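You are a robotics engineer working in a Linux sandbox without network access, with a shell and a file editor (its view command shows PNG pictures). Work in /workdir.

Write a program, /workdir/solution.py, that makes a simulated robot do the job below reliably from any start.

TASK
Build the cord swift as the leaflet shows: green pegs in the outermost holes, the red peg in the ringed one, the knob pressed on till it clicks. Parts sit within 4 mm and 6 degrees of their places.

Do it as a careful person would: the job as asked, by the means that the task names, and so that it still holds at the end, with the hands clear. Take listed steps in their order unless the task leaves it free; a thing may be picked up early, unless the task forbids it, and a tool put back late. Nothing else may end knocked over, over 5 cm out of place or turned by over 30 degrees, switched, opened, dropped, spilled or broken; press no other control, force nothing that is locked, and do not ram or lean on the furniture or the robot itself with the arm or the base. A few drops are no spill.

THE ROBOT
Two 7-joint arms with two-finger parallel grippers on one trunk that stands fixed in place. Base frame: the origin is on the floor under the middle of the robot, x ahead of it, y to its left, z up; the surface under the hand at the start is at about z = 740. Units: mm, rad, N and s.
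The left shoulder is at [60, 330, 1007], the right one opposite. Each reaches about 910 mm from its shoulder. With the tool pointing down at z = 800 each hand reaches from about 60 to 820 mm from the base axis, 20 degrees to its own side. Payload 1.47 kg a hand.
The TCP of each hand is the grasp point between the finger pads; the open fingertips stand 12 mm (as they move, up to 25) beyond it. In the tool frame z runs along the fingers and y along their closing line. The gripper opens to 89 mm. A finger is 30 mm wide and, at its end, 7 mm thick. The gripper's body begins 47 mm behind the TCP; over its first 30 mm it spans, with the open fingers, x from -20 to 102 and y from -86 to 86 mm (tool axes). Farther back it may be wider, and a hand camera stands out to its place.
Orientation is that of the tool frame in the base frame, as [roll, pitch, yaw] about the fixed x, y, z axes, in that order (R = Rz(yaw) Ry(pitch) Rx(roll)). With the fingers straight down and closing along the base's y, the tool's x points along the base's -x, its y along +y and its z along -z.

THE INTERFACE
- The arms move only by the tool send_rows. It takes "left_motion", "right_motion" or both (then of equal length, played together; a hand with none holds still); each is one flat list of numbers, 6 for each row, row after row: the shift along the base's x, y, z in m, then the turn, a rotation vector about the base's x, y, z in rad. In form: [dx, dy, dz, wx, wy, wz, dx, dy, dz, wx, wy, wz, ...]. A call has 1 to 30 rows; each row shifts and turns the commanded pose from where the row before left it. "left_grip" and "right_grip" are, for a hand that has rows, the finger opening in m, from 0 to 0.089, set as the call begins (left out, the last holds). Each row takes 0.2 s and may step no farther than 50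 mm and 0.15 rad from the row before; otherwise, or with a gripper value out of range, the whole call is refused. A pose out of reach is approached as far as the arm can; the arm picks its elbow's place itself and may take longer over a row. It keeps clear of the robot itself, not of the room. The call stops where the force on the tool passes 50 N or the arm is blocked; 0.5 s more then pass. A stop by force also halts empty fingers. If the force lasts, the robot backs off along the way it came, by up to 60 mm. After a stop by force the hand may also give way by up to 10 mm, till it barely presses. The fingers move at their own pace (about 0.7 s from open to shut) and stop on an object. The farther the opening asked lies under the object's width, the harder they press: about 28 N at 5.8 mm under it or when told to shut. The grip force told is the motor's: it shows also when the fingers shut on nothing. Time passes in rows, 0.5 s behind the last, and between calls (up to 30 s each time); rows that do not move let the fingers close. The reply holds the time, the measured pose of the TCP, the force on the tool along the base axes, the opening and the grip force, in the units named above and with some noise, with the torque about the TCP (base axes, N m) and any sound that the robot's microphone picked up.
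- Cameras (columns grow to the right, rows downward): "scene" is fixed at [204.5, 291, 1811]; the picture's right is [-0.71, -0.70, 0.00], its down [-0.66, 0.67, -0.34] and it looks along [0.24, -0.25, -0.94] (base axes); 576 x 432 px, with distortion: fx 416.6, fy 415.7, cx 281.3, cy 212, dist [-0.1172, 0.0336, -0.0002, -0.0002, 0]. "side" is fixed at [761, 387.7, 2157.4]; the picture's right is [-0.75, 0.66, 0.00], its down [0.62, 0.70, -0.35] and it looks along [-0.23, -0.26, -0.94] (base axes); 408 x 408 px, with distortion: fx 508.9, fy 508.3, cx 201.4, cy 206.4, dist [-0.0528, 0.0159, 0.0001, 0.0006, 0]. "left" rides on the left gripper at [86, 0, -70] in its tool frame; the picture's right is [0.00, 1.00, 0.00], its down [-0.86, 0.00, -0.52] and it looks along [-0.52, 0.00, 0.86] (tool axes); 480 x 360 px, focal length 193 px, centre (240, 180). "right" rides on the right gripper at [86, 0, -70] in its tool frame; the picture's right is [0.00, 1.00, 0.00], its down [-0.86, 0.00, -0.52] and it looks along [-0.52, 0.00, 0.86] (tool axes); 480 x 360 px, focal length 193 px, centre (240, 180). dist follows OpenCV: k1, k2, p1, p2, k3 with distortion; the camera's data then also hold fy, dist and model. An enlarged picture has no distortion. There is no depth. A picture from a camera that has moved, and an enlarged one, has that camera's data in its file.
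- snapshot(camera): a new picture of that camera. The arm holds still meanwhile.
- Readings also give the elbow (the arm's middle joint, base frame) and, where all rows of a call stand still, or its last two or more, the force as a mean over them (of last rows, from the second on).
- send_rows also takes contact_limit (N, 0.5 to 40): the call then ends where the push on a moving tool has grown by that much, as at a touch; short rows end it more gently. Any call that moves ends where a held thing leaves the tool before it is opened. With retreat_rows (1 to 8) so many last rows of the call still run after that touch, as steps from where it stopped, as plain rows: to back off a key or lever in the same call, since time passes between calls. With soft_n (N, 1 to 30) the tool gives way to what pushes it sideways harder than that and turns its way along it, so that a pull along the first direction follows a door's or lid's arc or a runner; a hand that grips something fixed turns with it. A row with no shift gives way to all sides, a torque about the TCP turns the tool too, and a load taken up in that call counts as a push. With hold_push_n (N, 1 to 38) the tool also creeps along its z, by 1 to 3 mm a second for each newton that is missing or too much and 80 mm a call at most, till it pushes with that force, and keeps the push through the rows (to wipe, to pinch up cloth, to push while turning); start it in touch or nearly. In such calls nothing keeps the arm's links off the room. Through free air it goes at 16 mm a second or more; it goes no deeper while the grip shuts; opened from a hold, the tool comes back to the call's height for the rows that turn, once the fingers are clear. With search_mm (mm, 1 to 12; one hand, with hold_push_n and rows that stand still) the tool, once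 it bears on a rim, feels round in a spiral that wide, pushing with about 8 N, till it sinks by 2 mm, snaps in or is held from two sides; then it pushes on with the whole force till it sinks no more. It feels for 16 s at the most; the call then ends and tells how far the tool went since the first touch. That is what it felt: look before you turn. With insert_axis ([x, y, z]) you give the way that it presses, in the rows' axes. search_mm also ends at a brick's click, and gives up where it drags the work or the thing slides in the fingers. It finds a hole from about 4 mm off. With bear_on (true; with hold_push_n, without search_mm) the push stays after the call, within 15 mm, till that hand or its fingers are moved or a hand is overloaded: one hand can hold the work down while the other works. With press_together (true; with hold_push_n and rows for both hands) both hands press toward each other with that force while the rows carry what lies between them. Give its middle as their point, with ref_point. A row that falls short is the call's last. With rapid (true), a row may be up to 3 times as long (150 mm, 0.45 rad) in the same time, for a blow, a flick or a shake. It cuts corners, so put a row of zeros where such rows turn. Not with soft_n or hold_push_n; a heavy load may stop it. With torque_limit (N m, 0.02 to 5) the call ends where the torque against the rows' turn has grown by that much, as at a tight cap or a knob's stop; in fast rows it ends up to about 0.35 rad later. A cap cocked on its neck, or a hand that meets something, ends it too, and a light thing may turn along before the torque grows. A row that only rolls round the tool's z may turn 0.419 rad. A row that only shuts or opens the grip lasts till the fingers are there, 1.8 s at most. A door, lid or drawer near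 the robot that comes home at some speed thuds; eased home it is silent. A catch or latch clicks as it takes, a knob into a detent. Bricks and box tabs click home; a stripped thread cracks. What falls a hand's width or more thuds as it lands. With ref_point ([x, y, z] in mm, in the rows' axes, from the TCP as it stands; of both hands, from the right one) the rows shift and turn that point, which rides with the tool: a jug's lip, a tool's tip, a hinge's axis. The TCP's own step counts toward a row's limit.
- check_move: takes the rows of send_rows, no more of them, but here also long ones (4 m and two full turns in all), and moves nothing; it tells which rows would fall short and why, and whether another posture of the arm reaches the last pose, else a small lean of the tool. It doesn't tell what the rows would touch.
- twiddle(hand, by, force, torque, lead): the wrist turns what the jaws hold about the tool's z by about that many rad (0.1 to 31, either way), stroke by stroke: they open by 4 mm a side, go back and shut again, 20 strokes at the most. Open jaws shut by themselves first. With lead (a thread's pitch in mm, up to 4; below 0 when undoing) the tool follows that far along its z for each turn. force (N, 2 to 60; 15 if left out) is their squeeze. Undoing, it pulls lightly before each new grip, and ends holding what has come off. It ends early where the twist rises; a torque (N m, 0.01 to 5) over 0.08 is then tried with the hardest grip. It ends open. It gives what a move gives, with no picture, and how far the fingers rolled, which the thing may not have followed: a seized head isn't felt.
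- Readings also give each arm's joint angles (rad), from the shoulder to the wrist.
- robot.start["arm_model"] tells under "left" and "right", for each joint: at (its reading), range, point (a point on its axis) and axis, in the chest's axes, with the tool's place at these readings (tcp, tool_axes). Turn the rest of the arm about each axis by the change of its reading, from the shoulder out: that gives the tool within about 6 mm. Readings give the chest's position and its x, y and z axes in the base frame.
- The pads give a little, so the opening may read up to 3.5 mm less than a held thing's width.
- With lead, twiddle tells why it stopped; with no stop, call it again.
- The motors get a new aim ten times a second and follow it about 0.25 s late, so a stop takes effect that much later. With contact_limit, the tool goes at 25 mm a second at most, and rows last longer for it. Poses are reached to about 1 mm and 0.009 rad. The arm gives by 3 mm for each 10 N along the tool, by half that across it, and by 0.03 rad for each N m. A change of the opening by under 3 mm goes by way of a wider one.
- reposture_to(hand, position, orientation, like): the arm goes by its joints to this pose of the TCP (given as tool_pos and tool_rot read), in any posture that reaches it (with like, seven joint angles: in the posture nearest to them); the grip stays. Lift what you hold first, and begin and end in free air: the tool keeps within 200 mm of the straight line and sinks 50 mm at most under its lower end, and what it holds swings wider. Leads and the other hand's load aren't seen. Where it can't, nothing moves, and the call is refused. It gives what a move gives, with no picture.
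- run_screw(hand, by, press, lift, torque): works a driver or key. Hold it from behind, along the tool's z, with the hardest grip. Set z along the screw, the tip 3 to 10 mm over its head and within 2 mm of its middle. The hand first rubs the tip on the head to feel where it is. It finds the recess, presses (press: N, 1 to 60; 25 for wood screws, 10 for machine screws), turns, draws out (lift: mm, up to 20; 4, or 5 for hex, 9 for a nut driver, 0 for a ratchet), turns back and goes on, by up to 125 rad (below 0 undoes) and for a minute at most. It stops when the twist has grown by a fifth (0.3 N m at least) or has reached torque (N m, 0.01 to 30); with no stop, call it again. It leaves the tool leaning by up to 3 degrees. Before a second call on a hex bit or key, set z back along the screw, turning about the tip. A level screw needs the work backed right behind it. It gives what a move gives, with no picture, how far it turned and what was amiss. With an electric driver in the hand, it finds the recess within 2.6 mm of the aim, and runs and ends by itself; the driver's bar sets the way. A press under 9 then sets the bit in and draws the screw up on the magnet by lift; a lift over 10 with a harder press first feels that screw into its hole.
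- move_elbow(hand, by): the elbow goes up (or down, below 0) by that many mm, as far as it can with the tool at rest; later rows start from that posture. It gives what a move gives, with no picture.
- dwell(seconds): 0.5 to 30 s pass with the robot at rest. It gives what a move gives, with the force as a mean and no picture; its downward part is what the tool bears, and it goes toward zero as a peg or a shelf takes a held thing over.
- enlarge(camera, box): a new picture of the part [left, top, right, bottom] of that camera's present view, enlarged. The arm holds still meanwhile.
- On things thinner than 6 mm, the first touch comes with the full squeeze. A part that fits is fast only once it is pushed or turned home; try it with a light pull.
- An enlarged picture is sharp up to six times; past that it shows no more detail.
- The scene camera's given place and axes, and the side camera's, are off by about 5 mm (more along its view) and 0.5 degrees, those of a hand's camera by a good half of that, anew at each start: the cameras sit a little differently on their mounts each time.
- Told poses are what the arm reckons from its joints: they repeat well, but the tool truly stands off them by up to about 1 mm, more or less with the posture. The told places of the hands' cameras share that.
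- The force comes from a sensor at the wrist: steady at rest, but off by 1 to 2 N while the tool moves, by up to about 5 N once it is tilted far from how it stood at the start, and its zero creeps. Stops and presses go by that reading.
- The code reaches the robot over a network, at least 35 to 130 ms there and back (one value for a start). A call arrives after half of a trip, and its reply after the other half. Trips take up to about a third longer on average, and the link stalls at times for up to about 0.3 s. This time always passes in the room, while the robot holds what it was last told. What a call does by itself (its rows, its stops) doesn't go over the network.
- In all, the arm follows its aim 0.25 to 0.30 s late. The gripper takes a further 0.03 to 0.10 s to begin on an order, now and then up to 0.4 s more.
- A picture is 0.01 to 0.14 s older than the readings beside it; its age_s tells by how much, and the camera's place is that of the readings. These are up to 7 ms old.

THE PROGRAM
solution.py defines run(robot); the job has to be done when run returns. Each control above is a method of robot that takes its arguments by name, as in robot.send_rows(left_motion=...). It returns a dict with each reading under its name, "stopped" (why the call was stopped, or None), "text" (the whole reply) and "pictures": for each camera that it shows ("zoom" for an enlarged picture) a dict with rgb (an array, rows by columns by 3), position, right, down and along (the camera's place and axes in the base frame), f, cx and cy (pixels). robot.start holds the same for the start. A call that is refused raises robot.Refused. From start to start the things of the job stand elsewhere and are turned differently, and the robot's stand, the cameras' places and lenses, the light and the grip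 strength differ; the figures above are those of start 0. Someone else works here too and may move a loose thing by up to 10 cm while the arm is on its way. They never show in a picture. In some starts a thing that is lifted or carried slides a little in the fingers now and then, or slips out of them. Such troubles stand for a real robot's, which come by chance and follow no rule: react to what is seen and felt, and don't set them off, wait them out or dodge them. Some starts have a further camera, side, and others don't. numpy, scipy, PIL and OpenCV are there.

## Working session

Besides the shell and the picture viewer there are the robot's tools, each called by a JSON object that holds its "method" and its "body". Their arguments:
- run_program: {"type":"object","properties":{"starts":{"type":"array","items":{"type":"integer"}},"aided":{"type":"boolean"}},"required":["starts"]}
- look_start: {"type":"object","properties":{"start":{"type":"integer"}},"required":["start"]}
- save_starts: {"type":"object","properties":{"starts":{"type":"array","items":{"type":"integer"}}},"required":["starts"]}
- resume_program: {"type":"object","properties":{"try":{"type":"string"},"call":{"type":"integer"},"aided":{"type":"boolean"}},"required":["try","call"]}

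Start 0 reads:
clock: 0.0
left_tool_pos: [450.9, 103.3, 1041.4]
left_tool_rot: [-3.141, 0.0, -3.142]
left_ft_force: [0.0, 0.0, 0.0]
left_wrist_torque: [0.0, 0.0, 0.0]
left_width: 88.7
left_gripper_force: 0.0
left_joint angles: [0.48, -0.093, 0.044, 1.93, 0.003, 1.304, -2.62]
left_elbow: [81.0, 316.0, 1304.0]
right_tool_pos: [383.0, -260.3, 1094.8]
right_tool_rot: [-3.141, 0.003, -3.142]
right_ft_force: [0.0, 0.0, 0.0]
right_wrist_torque: [0.0, 0.0, 0.0]
right_width: 88.7
right_gripper_force: 0.0
right_joint angles: [1.3, -0.752, -0.703, 2.112, -0.461, 1.639, -2.429]
right_elbow: [47.0, -504.1, 1248.0]
chest position: [0.1, 0.2, 1006.9]
chest axes: [[1.0, -0.0002, 0.0], [0.0002, 1.0, 0.0], [0.0, 0.0, 1.0]]
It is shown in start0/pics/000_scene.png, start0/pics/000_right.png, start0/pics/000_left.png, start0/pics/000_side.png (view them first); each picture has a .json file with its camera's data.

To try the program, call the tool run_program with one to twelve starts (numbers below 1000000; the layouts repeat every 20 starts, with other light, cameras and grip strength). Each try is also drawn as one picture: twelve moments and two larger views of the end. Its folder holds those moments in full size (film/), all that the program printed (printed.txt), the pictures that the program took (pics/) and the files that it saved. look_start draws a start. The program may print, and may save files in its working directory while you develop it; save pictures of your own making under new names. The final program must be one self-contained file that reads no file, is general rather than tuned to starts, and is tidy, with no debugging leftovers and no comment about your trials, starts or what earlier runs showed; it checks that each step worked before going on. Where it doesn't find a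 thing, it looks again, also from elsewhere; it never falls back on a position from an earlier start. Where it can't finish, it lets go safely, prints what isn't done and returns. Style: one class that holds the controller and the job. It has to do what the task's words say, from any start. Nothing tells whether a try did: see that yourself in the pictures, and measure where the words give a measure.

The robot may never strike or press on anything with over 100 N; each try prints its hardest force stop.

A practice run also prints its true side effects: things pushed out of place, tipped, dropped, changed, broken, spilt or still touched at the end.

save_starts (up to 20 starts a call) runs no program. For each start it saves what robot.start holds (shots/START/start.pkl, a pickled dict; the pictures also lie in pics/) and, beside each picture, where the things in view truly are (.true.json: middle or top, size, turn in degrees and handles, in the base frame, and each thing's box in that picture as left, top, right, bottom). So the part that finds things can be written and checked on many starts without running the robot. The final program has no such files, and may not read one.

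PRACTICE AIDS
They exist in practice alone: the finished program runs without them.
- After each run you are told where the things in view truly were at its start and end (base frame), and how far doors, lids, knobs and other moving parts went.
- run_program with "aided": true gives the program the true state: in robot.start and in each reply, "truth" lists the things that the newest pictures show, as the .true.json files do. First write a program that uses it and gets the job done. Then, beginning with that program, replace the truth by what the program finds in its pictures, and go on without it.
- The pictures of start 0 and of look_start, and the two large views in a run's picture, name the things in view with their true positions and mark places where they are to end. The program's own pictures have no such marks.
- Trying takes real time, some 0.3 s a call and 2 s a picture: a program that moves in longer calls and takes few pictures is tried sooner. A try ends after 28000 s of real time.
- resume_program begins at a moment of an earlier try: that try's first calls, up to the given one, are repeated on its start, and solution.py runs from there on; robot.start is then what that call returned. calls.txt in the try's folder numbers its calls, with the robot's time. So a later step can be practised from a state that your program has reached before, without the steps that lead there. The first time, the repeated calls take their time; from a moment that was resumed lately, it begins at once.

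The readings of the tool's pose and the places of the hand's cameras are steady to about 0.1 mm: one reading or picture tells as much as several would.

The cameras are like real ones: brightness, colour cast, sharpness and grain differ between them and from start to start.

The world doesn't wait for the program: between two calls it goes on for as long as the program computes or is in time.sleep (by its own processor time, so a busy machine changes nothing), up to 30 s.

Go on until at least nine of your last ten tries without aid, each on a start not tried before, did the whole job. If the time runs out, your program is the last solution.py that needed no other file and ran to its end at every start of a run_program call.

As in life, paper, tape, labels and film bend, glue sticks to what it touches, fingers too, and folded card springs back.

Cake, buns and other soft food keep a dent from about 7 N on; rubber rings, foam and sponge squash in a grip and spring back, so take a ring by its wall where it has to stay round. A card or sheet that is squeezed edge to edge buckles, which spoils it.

```bash
cd /workdir; ls -laR . | head -50; cat start0/pics/*.json; nproc; python3 -V
```

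```text
.:
total 16
drwxr-xr-x  4 agent agent 4096 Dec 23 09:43 .
drwxr-xr-x 22 root  root  4096 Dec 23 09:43 ..
drwxr-xr-x  2 agent agent 4096 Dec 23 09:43 pics
drwxr-xr-x  3 agent agent 4096 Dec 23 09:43 start0

./pics:
total 8
drwxr-xr-x 2 agent agent 4096 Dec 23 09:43 .
drwxr-xr-x 4 agent agent 4096 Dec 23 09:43 ..

./start0:
total 12
drwxr-xr-x 3 agent agent 4096 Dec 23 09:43 .
drwxr-xr-x 4 agent agent 4096 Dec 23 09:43 ..
drwxr-xr-x 2 agent agent 4096 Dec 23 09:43 pics

./start0/pics:
total 1160
drwxr-xr-x 2 agent agent   4096 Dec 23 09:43 .
drwxr-xr-x 3 agent agent   4096 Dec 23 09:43 ..
-rw-r--r-- 1 agent agent    192 Jan  1  1970 000_left.json
-rw-r--r-- 1 agent agent 240457 Jan  1  1970 000_left.png
-rw-r--r-- 1 agent agent    195 Jan  1  1970 000_right.json
-rw-r--r-- 1 agent agent 267274 Jan  1  1970 000_right.png
-rw-r--r-- 1 agent agent    276 Jan  1  1970 000_scene.json
-rw-r--r-- 1 agent agent 366764 Jan  1  1970 000_scene.png
-rw-r--r-- 1 agent agent    273 Jan  1  1970 000_side.json
-rw-r--r-- 1 agent agent 282013 Jan  1  1970 000_side.png
{"position": [364.7, 103.9, 1110.9], "right": [0.0004, 1.0, -0.0006], "down": [0.8562, -0.0, 0.5166], "along": [0.5166, -0.0007, -0.8562], "f": 193.4, "cx": 240.0, "cy": 180.0, "age_s": 0.019}{"position": [296.0, -260.6, 1165.8], "right": [0.001, 1.0, -0.0013], "down": [0.8546, -0.0002, 0.5193], "along": [0.5193, -0.0016, -0.8546], "f": 193.4, "cx": 240.0, "cy": 180.0, "age_s": 0.041}{"position": [204.5, 291.0, 1811.0], "right": [-0.711, -0.7032, 0.0], "down": [-0.6601, 0.6673, -0.3449], "along": [0.2425, -0.2452, -0.9386], "f": 416.6, "cx": 281.3, "cy": 212.0, "fy": 415.7, "dist": [-0.1172, 0.0336, -0.0002, -0.0002, 0], "model": "radial", "age_s": 0.089}{"position": [761.0, 387.7, 2157.4], "right": [-0.7495, 0.662, 0.0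], "down": [0.6196, 0.7016, -0.3518], "along": [-0.2329, -0.2637, -0.9361], "f": 508.9, "cx": 201.4, "cy": 206.4, "fy": 508.3, "dist": [-0.0528, 0.0159, 0.0001, 0.0006, 0], "model": "radial", "age_s": 0.044}2
Python 3.13.15
```

View /workdir/start0/pics/000_scene.png

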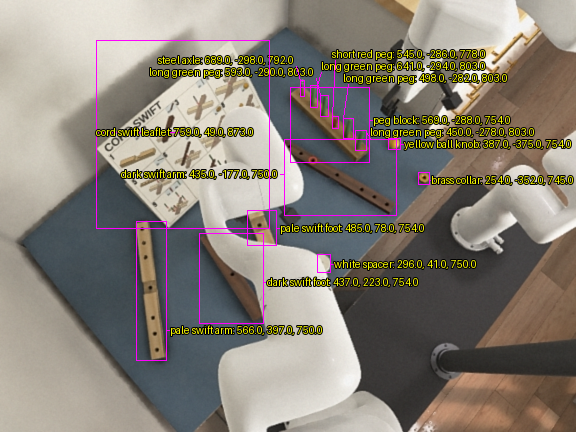

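View /workdir/start0/pics/000_right.png

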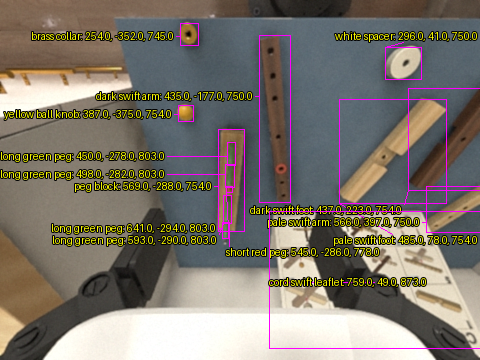

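View /workdir/start0/pics/000_left.png

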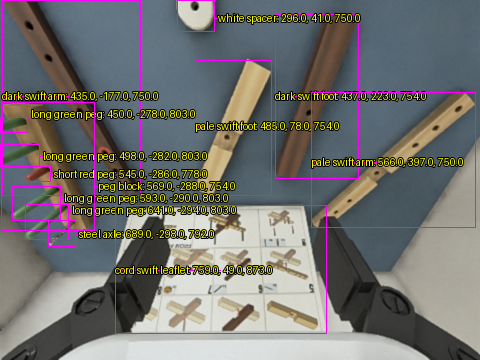

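View /workdir/start0/pics/000_side.png

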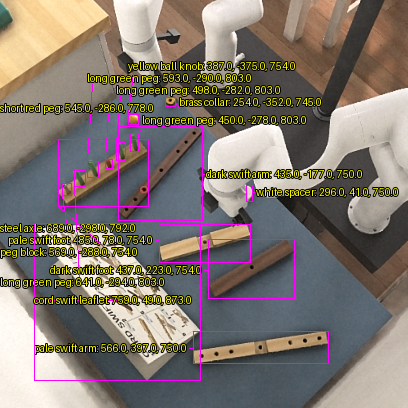

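{"method": "save_starts", "body": {"starts": [0,1,2,3,4,5,6,7,8,9,10,11,12,13,14,15,16,17,18,19]}}

```text
shots/0: start.pkl, pics/000_scene.true.json, pics/000_right.true.json, pics/000_left.true.json, pics/000_side.true.json
shots/1: start.pkl, pics/000_scene.true.json, pics/000_right.true.json, pics/000_left.true.json, pics/000_side.true.json
shots/2: start.pkl, pics/000_scene.true.json, pics/000_right.true.json, pics/000_left.true.json, pics/000_side.true.json
shots/3: start.pkl, pics/000_scene.true.json, pics/000_right.true.json, pics/000_left.true.json, pics/000_side.true.json
shots/4: start.pkl, pics/000_scene.true.json, pics/000_right.true.json, pics/000_left.true.json, pics/000_side.true.json
shots/5: start.pkl, pics/000_scene.true.json, pics/000_right.true.json, pics/000_left.true.json, pics/000_side.true.json
shots/6: start.pkl, pics/000_scene.true.json, pics/000_right.true.json, pics/000_left.true.json, pics/000_side.true.json
shots/7: start.pkl, pics/000_scene.true.json, pics/000_right.true.json, pics/000_left.true.json, pics/000_side.true.json
shots/8: start.pkl, pics/000_scene.true.json, pics/000_right.true.json, pics/000_left.true.json, pics/000_side.true.json
shots/9: start.pkl, pics/000_scene.true.json, pics/000_right.true.json, pics/000_left.true.json, pics/000_side.true.json
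shots/10: start.pkl, pics/000_scene.true.json, pics/000_right.true.json, pics/000_left.true.json, pics/000_side.true.json
shots/11: start.pkl, pics/000_scene.true.json, pics/000_right.true.json, pics/000_left.true.json, pics/000_side.true.json
shots/12: start.pkl, pics/000_scene.true.json, pics/000_right.true.json, pics/000_left.true.json, pics/000_side.true.json
shots/13: start.pkl, pics/000_scene.true.json, pics/000_right.true.json, pics/000_left.true.json, pics/000_side.true.json
shots/14: start.pkl, pics/000_scene.true.json, pics/000_right.true.json, pics/000_left.true.json, pics/000_side.true.json
shots/15: start.pkl, pics/000_scene.true.json, pics/000_right.true.json, pics/000_left.true.json, pics/000_side.true.json
shots/16: start.pkl, pics/000_scene.true.json, pics/000_right.true.json, pics/000_left.true.json, pics/000_side.true.json
shots/17: start.pkl, pics/000_scene.true.json, pics/000_right.true.json, pics/000_left.true.json, pics/000_side.true.json
shots/18: start.pkl, pics/000_scene.true.json, pics/000_right.true.json, pics/000_left.true.json, pics/000_side.true.json
shots/19: start.pkl, pics/000_scene.true.json, pics/000_right.true.json, pics/000_left.true.json, pics/000_side.true.json
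```

{"method": "look_start", "body": {"start": 1}}

```text
clock: 0.0
left_tool_pos: [431.8, 165.9, 1032.3]
left_tool_rot: [3.142, 0.0, -3.142]
left_ft_force: [0.0, 0.0, 0.0]
left_wrist_torque: [0.0, 0.0, 0.0]
left_width: 88.7
left_gripper_force: 0.1
left_joint angles: [0.691, -0.251, -0.246, 2.107, -0.063, 1.279, -2.67]
left_elbow: [50.1, 355.0, 1303.0]
right_tool_pos: [436.3, -155.4, 1039.7]
right_tool_rot: [-3.141, 0.0, 3.14]
right_ft_force: [0.0, 0.0, 0.0]
right_wrist_torque: [0.0, 0.0, 0.0]
right_width: 88.7
right_gripper_force: 0.0
right_joint angles: [1.45, -0.363, -0.871, 2.053, -0.283, 1.339, -2.459]
right_elbow: [91.0, -407.1, 1292.8]
chest position: [-0.1, -0.1, 1007.1]
chest axes: [[1.0, -0.0002, 0.0], [0.0002, 1.0, 0.0], [0.0, 0.0, 1.0]]
pictures: runs/002_start1/pics/000_scene.png, runs/002_start1/pics/000_right.png, runs/002_start1/pics/000_left.png, runs/002_start1/pics/000_side.png
```

```bash
cd /workdir; cat shots/0/pics/000_scene.true.json; echo; cat shots/0/pics/000_left.true.json | head -c 1500; python3 -c "
import pickle
s=pickle.load(open('shots/0/start.pkl','rb'))
for k,v in s.items():
    if k!='pictures': print(k,repr(v))
    else:
        for c,p in v.items(): print(c,{a:(b if a!='rgb' else b.shape) for a,b in p.items()})
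"; ls shots/0/pics; pip list 2>/dev/null
```

```text
{"time_s": 0.0, "things": [{"name": "pale swift foot", "centre": [485.0, 78.0, 754.0], "size": [260.0, 40.0, 28.0], "yaw": 155.0, "tilt": 0, "foot_top_z": [740.0, 768.0], "box": [247, 210, 276, 245]}, {"name": "dark swift foot", "centre": [437.0, 223.0, 754.0], "size": [260.0, 40.0, 28.0], "yaw": -11.0, "tilt": 0, "foot_top_z": [740.0, 768.0], "box": [199, 233, 263, 323]}, {"name": "white spacer", "centre": [296.0, 41.0, 750.0], "size": [50.0, 50.0, 20.0], "yaw": 30.0, "tilt": 0, "foot_top_z": [740.0, 760.0], "box": [317, 254, 330, 272]}, {"name": "pale swift arm", "centre": [566.0, 397.0, 750.0], "size": [360.0, 32.0, 20.0], "yaw": -33.0, "tilt": 0, "foot_top_z": [740.0, 760.0], "box": [136, 221, 166, 360]}, {"name": "dark swift arm", "centre": [435.0, -177.0, 750.0], "size": [360.0, 32.0, 20.0], "yaw": 11.0, "tilt": 0, "foot_top_z": [740.0, 760.0], "box": [284, 139, 396, 215]}, {"name": "long green peg", "centre": [450.0, -278.0, 803.0], "size": [14.0, 14.0, 110.0], "yaw": -95.0, "tilt": 0, "foot_top_z": [748.0, 858.0], "box": [355, 130, 366, 150]}, {"name": "long green peg", "centre": [498.0, -282.0, 803.0], "size": [14.0, 14.0, 110.0], "yaw": -95.0, "tilt": 0, "foot_top_z": [748.0, 858.0], "box": [343, 118, 353, 138]}, {"name": "long green peg", "centre": [593.0, -290.0, 803.0], "size": [14.0, 14.0, 110.0], "yaw": -95.0, "tilt": 0, "foot_top_z": [748.0, 858.0], "box": [320, 95, 328, 116]}, {"name": "long green peg", "centre": [641.0, -294.0, 803.0], "size": [14.0, 14.0, 110.0], "yaw": -95.0, "tilt": 0, "foot_top_z": [748.0, 858.0], "box": [310, 85, 317, 107]}, {"name": "short red peg", "centre": [545.0, -286.0, 778.0], "size": [14.0, 14.0, 60.0], "yaw": -95.0, "tilt": 0, "foot_top_z": [748.0, 808.0], "box": [332,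 116, 338, 128]}, {"name": "brass collar", "centre": [254.0, -352.0, 745.0], "size": [30.0, 30.0, 10.0], "yaw": -178.0, "tilt": 0, "foot_top_z": [740.0, 750.0], "box": [418, 172, 429, 184]}, {"name": "steel axle", "centre": [689.0, -298.0, 792.0], "size": [10.0, 10.0, 87.0], "yaw": -95.0, "tilt": 0, "foot_top_z": [748.0, 835.0], "box": [300, 80, 304, 96]}, {"name": "yellow ball knob", "centre": [387.0, -375.0, 754.0], "size": [32.0, 32.0, 27.0], "yaw": 74.0, "tilt": 0, "foot_top_z": [740.0, 767.0], "box": [388, 138, 400, 149]}, {"name": "cord swift leaflet", "centre": [759.0, 49.0, 873.0], "size": [420.0, 193.0, 265.0], "yaw": -89.0, "tilt": 0, "foot_top_z": [740.0, 1005.0], "box": [96, 40, 269, 228]}, {"name": "peg block", "centre": [569.0, -288.0, 754.0], "size": [288.0, 50.0, 28.0], "yaw": -5.0, "tilt": 0, "foot_top_z": [740.0, 768.0], "box": [290, 87, 369, 162]}]}
{"time_s": 0.0, "things": [{"name": "pale swift foot", "centre": [485.0, 78.0, 754.0], "size": [260.0, 40.0, 28.0], "yaw": 155.0, "tilt": 0, "foot_top_z": [740.0, 768.0], "box": [195, 60, 271, 195]}, {"name": "dark swift foot", "centre": [437.0, 223.0, 754.0], "size": [260.0, 40.0, 28.0], "yaw": -11.0, "tilt": 0, "foot_top_z": [740.0, 768.0], "box": [275, 14, 358, 178]}, {"name": "white spacer", "centre": [296.0, 41.0, 750.0], "size": [50.0, 50.0, 20.0], "yaw": 30.0, "tilt": 0, "foot_top_z": [740.0, 760.0], "box": [177, 0, 214, 31]}, {"name": "pale swift arm", "centre": [566.0, 397.0, 750.0], "size": [360.0, 32.0, 20.0], "yaw": -33.0, "tilt": 0, "foot_top_z": [740.0, 760.0], "box": [311, 92, 475, 227]}, {"name": "dark swift arm", "centre": [435.0, -177.0, 750.0], "size": [360.0, 32.0, 20.0], "yaw": 11.0, "tilt": 0, "foot_top_z": [740.0, 760.0], "box": [2, 0, 140, 195]}, {"name": "long green peg", "centre":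 [450.0, -278.0, 803.0], "size": [14.0, 14.0, 110.0], "yaw": -95.0, "tilt": 0, "foot_top_z": [748.0, 858.0], "box": [0, 117, 27, 132]}, {"name": "long green peg", "centre": [498.0, -282.0, 803.0], "size": [14.0, 14.0, 110.0], "yaw": -95.0, "tilt": 0, "foot_top_z": [748.0, 858.0], "box": [0, 144, 39, 166]}, {"name": "long green peg", "centre": [593.0, -290.0, 803.0], "size": [14.0, 14.0, 110.0], "yaw": -95.0, "tilt": 0, "foot_top_z": [748.0, 858.0], "box": [12, 186, 60, 220]}, {"name": "long green peg", "centre": [641.0, -294.0, 803.0], "size": [14.0, 14.0, 110.0], "yaw": -95stopped None
text 'clock: 0.0\nleft_tool_pos: [450.9, 103.3, 1041.4]\nleft_tool_rot: [-3.141, 0.0, -3.142]\nleft_ft_force: [0.0, 0.0, 0.0]\nleft_wrist_torque: [0.0, 0.0, 0.0]\nleft_width: 88.7\nleft_gripper_force: 0.0\nleft_joint angles: [0.48, -0.093, 0.044, 1.93, 0.003, 1.304, -2.62]\nleft_elbow: [81.0, 316.0, 1304.0]\nright_tool_pos: [383.0, -260.3, 1094.8]\nright_tool_rot: [-3.141, 0.003, -3.142]\nright_ft_force: [0.0, 0.0, 0.0]\nright_wrist_torque: [0.0, 0.0, 0.0]\nright_width: 88.7\nright_gripper_force: 0.0\nright_joint angles: [1.3, -0.752, -0.703, 2.112, -0.461, 1.639, -2.429]\nright_elbow: [47.0, -504.1, 1248.0]\nchest position: [0.1, 0.2, 1006.9]\nchest axes: [[1.0, -0.0002, 0.0], [0.0002, 1.0, 0.0], [0.0, 0.0, 1.0]]'
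clock 0.0
left_tool_pos [450.9, 103.3, 1041.4]
left_tool_rot [-3.141, 0.0, -3.142]
left_ft_force [0.0, 0.0, 0.0]
left_wrist_torque [0.0, 0.0, 0.0]
left_width 88.7
left_gripper_force 0.0
left_joint angles [0.48, -0.093, 0.044, 1.93, 0.003, 1.304, -2.62]
left_elbow [81.0, 316.0, 1304.0]
right_tool_pos [383.0, -260.3, 1094.8]
right_tool_rot [-3.141, 0.003, -3.142]
right_ft_force [0.0, 0.0, 0.0]
right_wrist_torque [0.0, 0.0, 0.0]
right_width 88.7
right_gripper_force 0.0
right_joint angles [1.3, -0.752, -0.703, 2.112, -0.461, 1.639, -2.429]
right_elbow [47.0, -504.1, 1248.0]
chest position [0.1, 0.2, 1006.9]
chest axes [[1.0, -0.0002, 0.0], [0.0002, 1.0, 0.0], [0.0, 0.0, 1.0]]
scene {'position': array([ 204.5,  291. , 1811. ]), 'right': array([-0.711 , -0.7032,  0.    ]), 'down': array([-0.6601,  0.6673, -0.3449]), 'along': array([ 0.2425, -0.2452, -0.9386]), 'f': 416.6, 'cx': 281.3, 'cy': 212.0, 'fy': 415.7, 'dist': array([-0.1172,  0.0336, -0.0002, -0.0002,  0.    ]), 'model': 'radial', 'age_s': 0.089, 'rgb': (432, 576, 3)}
right {'position': array([ 296. , -260.6, 1165.8]), 'right': array([ 0.001 ,  1.    , -0.0013]), 'down': array([ 8.546e-01, -2.000e-04,  5.193e-01]), 'along': array([ 0.5193, -0.0016, -0.8546]), 'f': 193.4, 'cx': 240.0, 'cy': 180.0, 'age_s': 0.041, 'rgb': (360, 480, 3)}
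left {'position': array([ 364.7,  103.9, 1110.9]), 'right': array([ 4.e-04,  1.e+00, -6.e-04]), 'down': array([ 0.8562, -0.    ,  0.5166]), 'along': array([ 5.166e-01, -7.000e-04, -8.562e-01]), 'f': 193.4, 'cx': 240.0, 'cy': 180.0, 'age_s': 0.019, 'rgb': (360, 480, 3)}
side {'position': array([ 761. ,  387.7, 2157.4]), 'right': array([-0.7495,  0.662 ,  0.    ]), 'down': array([ 0.6196,  0.7016, -0.3518]), 'along': array([-0.2329, -0.2637, -0.9361]), 'f': 508.9, 'cx': 201.4, 'cy': 206.4, 'fy': 508.3, 'dist': array([-0.0528,  0.0159,  0.0001,  0.0006,  0.    ]), 'model': 'radial', 'age_s': 0.044, 'rgb': (408, 408, 3)}
arm_model {'left': {'at': [0.47997, -0.09285, 0.04311, 1.93033, 0.00419, 1.30428, -2.62009], 'range': [[-3.05433, 3.05433], [-2.02458, 2.05949], [-3.05433, 3.05433], [-0.05236, 3.15905], [-3.05433, 3.05433], [-1.65806, 3.10669], [-3.05433, 3.05433]], 'point': [[60.0, 330.0, 0.0], [60.0, 330.0, 0.0], [35.9, 342.6, 291.7], [81.2, 316.4, 296.6], [385.1, 141.3, 281.1], [385.1, 141.3, 281.1], [451.0, 103.4, 184.1]], 'axis': [[0.0, 0.0, -1.0], [0.4618, 0.887, 0.0], [0.0823, -0.0429, -0.9957], [0.4994, 0.8664, 0.004], [-0.8363, 0.4808, 0.2635], [0.4984, 0.8669, -0.0001], [0.0002, 0.0, 1.0]], 'slides': [False, False, False, False, False, False, False], 'tcp': [451.0, 103.4, 34.3], 'tool_axes': [[-1.0, 0.0002, 0.0002], [0.0002, 1.0, 0.0], [-0.0002, 0.0, -1.0]]}, 'right': {'at': [1.30062, -0.75154, -0.70354, 2.11272, -0.46094, 1.63852, -2.4295], 'range': [[-3.05433, 3.05433], [-2.02458, 2.05949], [-3.05433, 3.05433], [-0.05236, 3.15905], [-3.05433, 3.05433], [-1.65806, 3.10669], [-3.05433, 3.05433]], 'point': [[60.0, -330.0, 0.0], [60.0, -330.0, 0.0], [6.6, -522.8, 214.1], [47.1, -503.7, 241.4], [324.7, -309.7, 334.5], [324.7, -309.7, 334.5], [382.5, -260.1, 237.6]],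 'axis': [[0.0, 0.0, 1.0], [-0.9637, 0.2669, 0.0], [-0.1822, -0.658, 0.7306], [-0.6088, 0.659, 0.4417], [0.7555, 0.6515, 0.0693], [-0.653, 0.7574, -0.0023], [0.0028, -0.0007, -1.0]], 'slides': [False, False, False, False, False, False, False], 'tcp': [382.9, -260.2, 87.8], 'tool_axes': [[-1.0, 0.0006, -0.0028], [0.0006, 1.0, -0.0007], [0.0028, -0.0007, -1.0]]}}
000_left.json
000_left.png
000_left.true.json
000_right.json
000_right.png
000_right.true.json
000_scene.json
000_scene.png
000_scene.true.json
000_side.json
000_side.png
000_side.true.json
```

View /workdir/runs/002_start1/pics/000_scene.png

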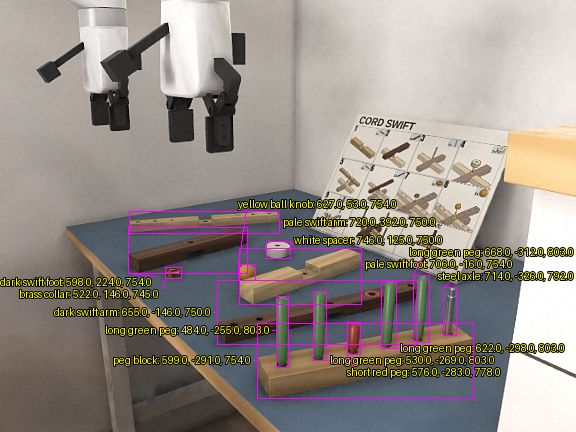

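```bash
cd /workdir; cat > solution.py <<'EOF'
import numpy as np
def run(robot):
    r = robot.enlarge(camera="left", box=[110,195,340,345])
    print(r["text"]); print({k:(v if k!='rgb' else v.shape) for k,v in r["pictures"]["zoom"].items()})
    r = robot.enlarge(camera="scene", box=[90,40,290,230])
    print(r["text"])
    print(dir(robot))
    # turn the hand to look at the leaflet
    r = robot.send_rows(left_motion=[0.01,-0.008,0.0,0,-0.08,0]*6)
    print(r["text"], r.keys())
    r = robot.snapshot(camera="left")
    print(r["text"], r.keys())
    for b in ([100,60,380,270],):
        r = robot.enlarge(camera="left", box=b)
EOF
python3 - <<'EOF'
import json,glob,pickle
for s in range(20):
    things={}
    st=pickle.load(open(f'/workdir/shots/{s}/start.pkl','rb'))
    allt=[]
    for f in glob.glob(f'/workdir/shots/{s}/pics/*.true.json'):
        for t in json.load(open(f))['things']:
            key=(t['name'],tuple(t['centre']))
            things[key]=t
    print('START',s,st['left_tool_pos'],st['right_tool_pos'],{c:np for c,np in [(c,list(map(float,p['position']))) for c,p in st['pictures'].items() if c in('scene','side')]})
    for k in sorted(things):
        t=things[k]
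        if 'peg' in t['name'] and 'block' not in t['name']: continue
        print('   ',t['name'],t['centre'],t['size'],t['yaw'],t['tilt'],t['foot_top_z'])
    if s>=3: break
EOF
```

```text
START 0 [450.9, 103.3, 1041.4] [383.0, -260.3, 1094.8] {'scene': [204.5, 291.0, 1811.0], 'side': [761.0, 387.7, 2157.4]}
    brass collar [254.0, -352.0, 745.0] [30.0, 30.0, 10.0] -178.0 0 [740.0, 750.0]
    cord swift leaflet [759.0, 49.0, 873.0] [420.0, 193.0, 265.0] -89.0 0 [740.0, 1005.0]
    dark swift arm [435.0, -177.0, 750.0] [360.0, 32.0, 20.0] 11.0 0 [740.0, 760.0]
    dark swift foot [437.0, 223.0, 754.0] [260.0, 40.0, 28.0] -11.0 0 [740.0, 768.0]
    pale swift arm [566.0, 397.0, 750.0] [360.0, 32.0, 20.0] -33.0 0 [740.0, 760.0]
    pale swift foot [485.0, 78.0, 754.0] [260.0, 40.0, 28.0] 155.0 0 [740.0, 768.0]
    peg block [569.0, -288.0, 754.0] [288.0, 50.0, 28.0] -5.0 0 [740.0, 768.0]
    steel axle [689.0, -298.0, 792.0] [10.0, 10.0, 87.0] -95.0 0 [748.0, 835.0]
    white spacer [296.0, 41.0, 750.0] [50.0, 50.0, 20.0] 30.0 0 [740.0, 760.0]
    yellow ball knob [387.0, -375.0, 754.0] [32.0, 32.0, 27.0] 74.0 0 [740.0, 767.0]
START 1 [431.8, 165.9, 1032.3] [436.3, -155.4, 1039.7] {'scene': [152.2, -716.9, 1127.7], 'side': [443.7, -118.3, 1818.7]}
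    brass collar [522.0, 146.0, 745.0] [30.0, 30.0, 10.0] -67.0 0 [740.0, 750.0]
    dark swift arm [655.0, -146.0, 750.0] [360.0, 32.0, 20.0] -10.0 0 [740.0, 760.0]
    dark swift foot [598.0, 224.0, 754.0] [260.0, 40.0, 28.0] 6.0 0 [740.0, 768.0]
    pale swift arm [720.0, 392.0, 750.0] [360.0, 32.0, 20.0] -22.0 0 [740.0, 760.0]
    pale swift foot [706.0, -16.0, 754.0] [260.0, 40.0, 28.0] -176.0 0 [740.0, 768.0]
    peg block [599.0, -291.0, 754.0] [288.0, 50.0, 28.0] -17.0 0 [740.0, 768.0]
    steel axle [714.0, -326.0, 792.0] [10.0, 10.0, 87.0] -107.0 0 [748.0, 835.0]
    white spacer [746.0, 125.0, 750.0] [50.0, 50.0, 20.0] 178.0 0 [740.0, 760.0]
    yellow ball knob [627.0, 53.0, 754.0] [32.0, 32.0, 27.0] -49.0 0 [740.0, 767.0]
START 2 [416.4, 202.1, 1025.6] [366.7, -135.1, 1087.3] {'scene': [358.6, -794.2, 1084.3], 'side': [212.7, -716.1, 1860.4]}
    brass collar [619.0, -116.0, 745.0] [30.0, 30.0, 10.0] -100.0 0 [740.0, 750.0]
    dark swift arm [749.0, 59.0, 750.0] [360.0, 32.0, 20.0] -89.0 0 [740.0, 760.0]
    dark swift foot [651.0, 543.0, 754.0] [260.0, 40.0, 28.0] -1.0 0 [740.0, 768.0]
    pale swift arm [656.0, 452.0, 750.0] [360.0, 32.0, 20.0] 10.0 0 [740.0, 760.0]
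    pale swift foot [651.0, 76.0, 754.0] [260.0, 40.0, 28.0] -82.0 0 [740.0, 768.0]
    peg block [604.0, -243.0, 754.0] [288.0, 50.0, 28.0] -19.0 0 [740.0, 768.0]
    steel axle [717.0, -281.0, 792.0] [10.0, 10.0, 87.0] -109.0 0 [748.0, 835.0]
    white spacer [612.0, 347.0, 750.0] [50.0, 50.0, 20.0] -174.0 0 [740.0, 760.0]
    yellow ball knob [552.0, -11.0, 754.0] [32.0, 32.0, 27.0] 12.0 0 [740.0, 767.0]
START 3 [430.9, 169.8, 1058.1] [427.5, -178.0, 1011.5] {'scene': [18.6, -675.0, 1198.9], 'side': [339.4, -174.4, 1819.4]}
    brass collar [796.0, 52.0, 745.0] [30.0, 30.0, 10.0] -25.0 0 [740.0, 750.0]
    dark swift arm [678.0, -163.0, 750.0] [360.0, 32.0, 20.0] -4.0 0 [740.0, 760.0]
    dark swift foot [657.0, 269.0, 754.0] [260.0, 40.0, 28.0] -3.0 0 [740.0, 768.0]
    pale swift arm [705.0, 440.0, 750.0] [360.0, 32.0, 20.0] -177.0 0 [740.0, 760.0]
    pale swift foot [652.0, 164.0, 754.0] [260.0, 40.0, 28.0] 3.0 0 [740.0, 768.0]
    peg block [626.0, -241.0, 754.0] [288.0, 50.0, 28.0] 1.0 0 [740.0, 768.0]
    steel axle [746.0, -240.0, 792.0] [10.0, 10.0, 87.0] -89.0 0 [748.0, 835.0]
    white spacer [487.0, 69.0, 750.0] [50.0, 50.0, 20.0] -28.0 0 [740.0, 760.0]
    yellow ball knob [533.0, -383.0, 754.0] [32.0, 32.0, 27.0] -172.0 0 [740.0, 767.0]
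```

{"method": "run_program", "body": {"starts": [0], "aided": true}}

```text
start 0: the program ran to its end; ended at 2 s after 5 calls; force stops 0; side effects: none; picture: runs/003_start0/film.png
truly, at the start (base frame, mm): pale swift foot middle [485.0, 78.0, 754.0], turned 155.0 degrees; dark swift foot middle [437.0, 223.0, 754.0], turned -11.0 degrees; white spacer middle [296.0, 41.0, 750.0], turned 30.0 degrees; pale swift arm middle [566.0, 397.0, 750.0], turned -33.0 degrees; dark swift arm middle [435.0, -177.0, 750.0], turned 11.0 degrees; long green peg middle [450.0, -278.0, 803.0], turned -95.0 degrees; long green peg middle [498.0, -282.0, 803.0], turned -95.0 degrees; long green peg middle [593.0, -290.0, 803.0], turned -95.0 degrees; long green peg middle [641.0, -294.0, 803.0], turned -95.0 degrees; short red peg middle [545.0, -286.0, 778.0], turned -95.0 degrees; brass collar middle [254.0, -352.0, 745.0], turned -178.0 degrees; steel axle middle [689.0, -298.0, 792.0], turned -95.0 degrees; yellow ball knob middle [387.0, -375.0, 754.0], turned 74.0 degrees; cord swift leaflet middle [759.0, 49.0, 873.0], turned -89.0 degrees; peg block middle [569.0, -288.0, 754.0], turned -5.0 degrees
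truly, at the end (base frame, mm): pale swift foot middle [485.0, 78.0, 754.0], turned 155.0 degrees; dark swift foot middle [437.0, 223.0, 754.0], turned -11.0 degrees; white spacer middle [296.0, 41.0, 750.0], turned 30.0 degrees; pale swift arm middle [566.0, 397.0, 750.0], turned -33.0 degrees; dark swift arm middle [435.0, -177.0, 750.0], turned 11.0 degrees; long green peg middle [450.0, -278.0, 803.0], turned -95.0 degrees; long green peg middle [498.0, -282.0, 803.0], turned -95.0 degrees; long green peg middle [593.0, -290.0, 803.0], turned -95.0 degrees; long green peg middle [641.0, -294.0, 803.0], turned -95.0 degrees; short red peg middle [545.0, -286.0, 778.0], turned -95.0 degrees; brass collar middle [254.0, -352.0, 745.0], turned -178.0 degrees; steel axle middle [689.0, -298.0, 792.0], turned -95.0 degrees; yellow ball knob middle [387.0, -375.0, 754.0], turned 74.0 degrees; cord swift leaflet middle [759.0, 49.0, 873.0], turned -89.0 degrees; peg block middle [569.0, -288.0, 754.0], turned -5.0 degrees
2.09 times; it has an f, cx and cy of its own
{'position': array([ 364.6,  104. , 1110.8]), 'right': array([ 4.e-04,  1.e+00, -1.e-04]), 'down': array([ 8.563e-01, -3.000e-04,  5.164e-01]), 'along': array([ 5.164e-01, -3.000e-04, -8.563e-01]), 'f': 403.7, 'cx': 271.3, 'cy': -7.8, 'age_s': 0.022, 'rgb': (360, 480, 3)}
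2.19 times; it has an f, cx and cy of its own
['Refused', '__class__', '__delattr__', '__dict__', '__dir__', '__doc__', '__eq__', '__firstlineno__', '__format__', '__ge__', '__getattr__', '__getattribute__', '__getstate__', '__gt__', '__hash__', '__init__', '__init_subclass__', '__le__', '__lt__', '__module__', '__ne__', '__new__', '__reduce__', '__reduce_ex__', '__repr__', '__setattr__', '__sizeof__', '__static_attributes__', '__str__', '__subclasshook__', '__weakref__', '_answer', '_n', 'start']
clock: 2.0
left_tool_pos: [510.8, 55.7, 1041.5]
left_tool_rot: [3.138, 0.475, -3.14]
left_ft_force: [-0.1, 0.0, 0.1]
left_wrist_torque: [0.02, 0.02, 0.0]
left_width: 88.7
left_gripper_force: 0.1
left_joint angles: [0.492, -0.108, 0.141, 2.089, -0.37, 0.805, -2.293]
left_elbow: [74.1, 314.0, 1304.0]
right_tool_pos: [382.9, -260.3, 1094.8]
right_tool_rot: [-3.141, 0.003, -3.142]
right_ft_force: [-0.2, -0.2, -0.1]
right_wrist_torque: [0.02, -0.04, 0.0]
right_width: 88.7
right_gripper_force: 0.2
right_joint angles: [1.3, -0.752, -0.703, 2.114, -0.461, 1.639, -2.429]
right_elbow: [47.0, -504.1, 1248.0]
left joints allow a turn about the tool's z of: [0.698, -5.411]
chest position: [0.1, 0.2, 1006.9]
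chest axes: [[1.0, 0.0, 0.0], [0.0, 1.0, 0.0], [0.0, 0.0, 1.0]] dict_keys(['stopped', 'text', 'clock', 'left_tool_pos', 'left_tool_rot', 'left_ft_force', 'left_wrist_torque', 'left_width', 'left_gripper_force', 'left_joint angles', 'left_elbow', 'right_tool_pos', 'right_tool_rot', 'right_ft_force', 'right_wrist_torque', 'right_width', 'right_gripper_force', 'right_joint angles', 'right_elbow', "left joints allow a turn about the tool's z of", 'chest position', 'chest axes', 'truth', 'pictures'])
taken dict_keys(['stopped', 'text', 'taken', 'truth', 'pictures'])
```

```bash
cd /workdir; ls -R runs/003_start0; cat runs/003_start0/calls.txt
```

```text
runs/003_start0:
calls.txt
film
film.png
pics
printed.txt
solution.py

runs/003_start0/film:
00_0s.png
01_0s.png
02_0s.png
03_0s.png
04_0s.png
05_0s.png
06_2s.png
07_2s.png
08_2s.png
09_2s.png
10_2s.png
11_2s.png

runs/003_start0/pics:
000_left.json
000_left.png
000_right.json
000_right.png
000_scene.json
000_scene.png
000_side.json
000_side.png
001_zoom.json
001_zoom.png
002_zoom.json
002_zoom.png
004_left.json
004_left.png
005_zoom.json
005_zoom.png
1 0.1 s enlarge
2 0.2 s enlarge
3 2.0 s send_rows
4 2.1 s snapshot
5 2.2 s enlarge
```

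View /workdir/runs/003_start0/pics/002_zoom.png

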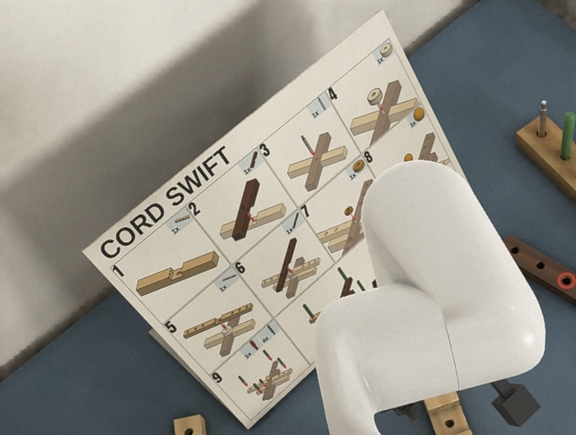

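View /workdir/runs/003_start0/pics/004_left.png

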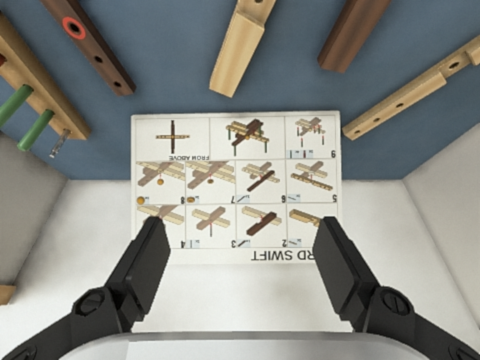

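View /workdir/runs/003_start0/film.png

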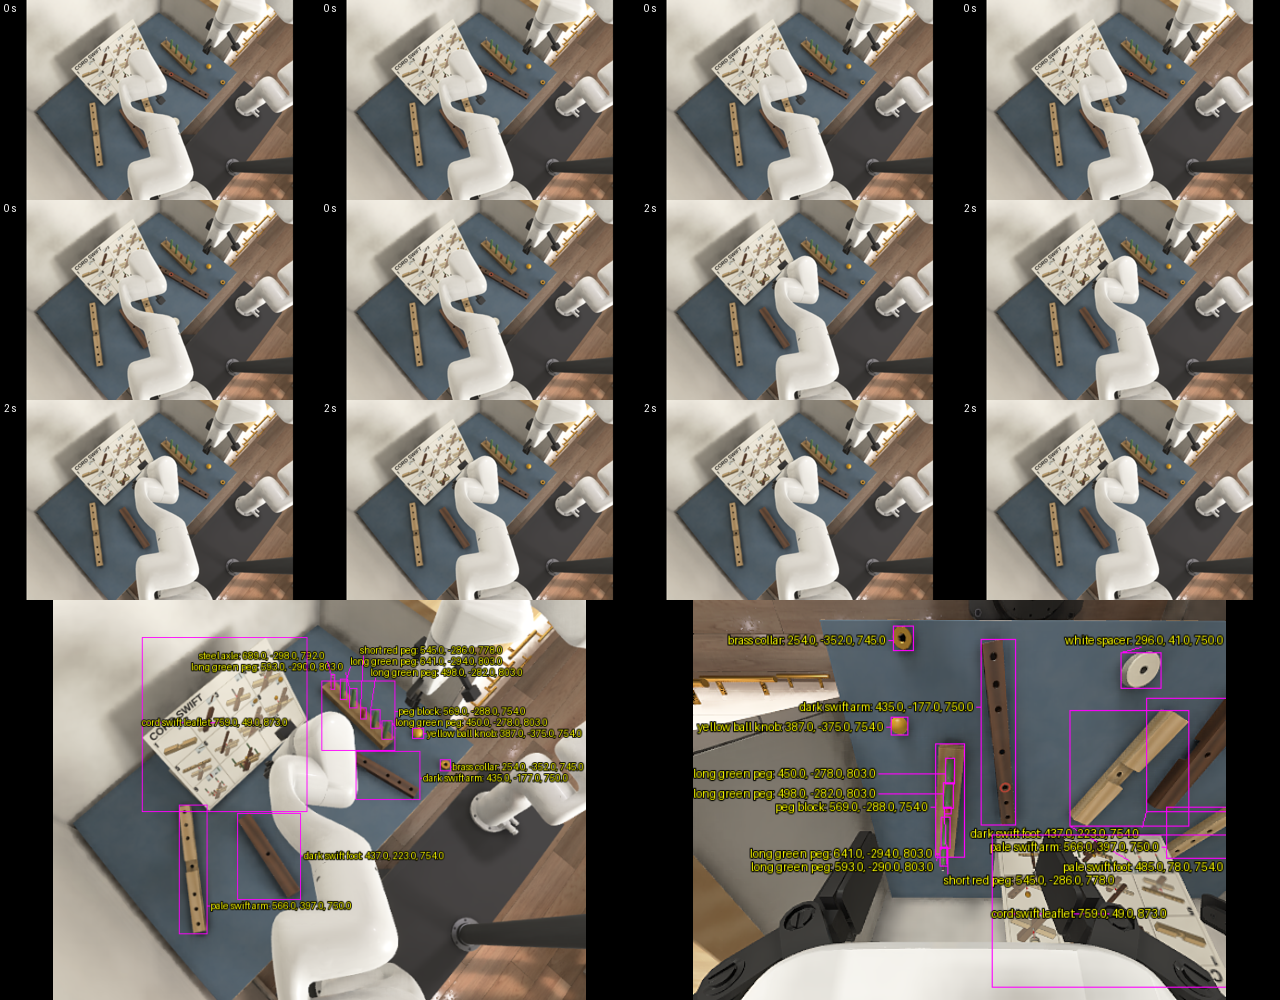

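```bash
cd /workdir; cat > solution.py <<'EOF'
import numpy as np, cv2
def run(robot):
    r = robot.send_rows(left_motion=[0.01,-0.008,0.0,0,-0.08,0]*6)
    r = robot.send_rows(left_motion=[0.0,0,0.0,0,-0.08,0]*2+[0.01,0,0.01,0,0,0]*3)
    r = robot.snapshot(camera="left")
    p = r["pictures"]["left"]
    for iy,y in enumerate((70,115,160,205)):
        for ix,x in enumerate((120,180,240,290)):
            r = robot.enlarge(camera="left", box=[x,y,x+80,y+60])
EOF
```

```text
(no output)
```

{"method": "run_program", "body": {"starts": [0]}}

```text
start 0: the program ran to its end; ended at 5 s after 19 calls; force stops 0; side effects: none; picture: runs/004_start0/film.png
truly, at the start (base frame, mm): pale swift foot middle [485.0, 78.0, 754.0], turned 155.0 degrees; dark swift foot middle [437.0, 223.0, 754.0], turned -11.0 degrees; white spacer middle [296.0, 41.0, 750.0], turned 30.0 degrees; pale swift arm middle [566.0, 397.0, 750.0], turned -33.0 degrees; dark swift arm middle [435.0, -177.0, 750.0], turned 11.0 degrees; long green peg middle [450.0, -278.0, 803.0], turned -95.0 degrees; long green peg middle [498.0, -282.0, 803.0], turned -95.0 degrees; long green peg middle [593.0, -290.0, 803.0], turned -95.0 degrees; long green peg middle [641.0, -294.0, 803.0], turned -95.0 degrees; short red peg middle [545.0, -286.0, 778.0], turned -95.0 degrees; brass collar middle [254.0, -352.0, 745.0], turned -178.0 degrees; steel axle middle [689.0, -298.0, 792.0], turned -95.0 degrees; yellow ball knob middle [387.0, -375.0, 754.0], turned 74.0 degrees; cord swift leaflet middle [759.0, 49.0, 873.0], turned -89.0 degrees; peg block middle [569.0, -288.0, 754.0], turned -5.0 degrees
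truly, at the end (base frame, mm): pale swift foot middle [485.0, 78.0, 754.0], turned 155.0 degrees; dark swift foot middle [437.0, 223.0, 754.0], turned -11.0 degrees; white spacer middle [296.0, 41.0, 750.0], turned 30.0 degrees; pale swift arm middle [566.0, 397.0, 750.0], turned -33.0 degrees; dark swift arm middle [435.0, -177.0, 750.0], turned 11.0 degrees; long green peg middle [450.0, -278.0, 803.0], turned -95.0 degrees; long green peg middle [498.0, -282.0, 803.0], turned -95.0 degrees; long green peg middle [593.0, -290.0, 803.0], turned -95.0 degrees; long green peg middle [641.0, -294.0, 803.0], turned -95.0 degrees; short red peg middle [545.0, -286.0, 778.0], turned -95.0 degrees; brass collar middle [254.0, -352.0, 745.0], turned -178.0 degrees; steel axle middle [689.0, -298.0, 792.0], turned -95.0 degrees; yellow ball knob middle [387.0, -375.0, 754.0], turned 74.0 degrees; cord swift leaflet middle [759.0, 49.0, 873.0], turned -89.0 degrees; peg block middle [569.0, -288.0, 754.0], turned -5.0 degrees
```

```bash
cd /workdir; mkdir -p v; python3 - <<'EOF'
import cv2,glob,json,numpy as np
fs=sorted(glob.glob('runs/004_start0/pics/*zoom.png'))
big=np.zeros((195*6+60,250*6+60,3),np.uint8)
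k=0
for y in (70,115,160,205):
    for x in (120,180,240,290):
        im=cv2.imread(fs[k]);k+=1
        big[(y-70)*6:(y-70)*6+360,(x-120)*6:(x-120)*6+480]=im
cv2.imwrite('v/leaf.png',big[::-1,::-1])
EOF
```

```text
(no output)
```

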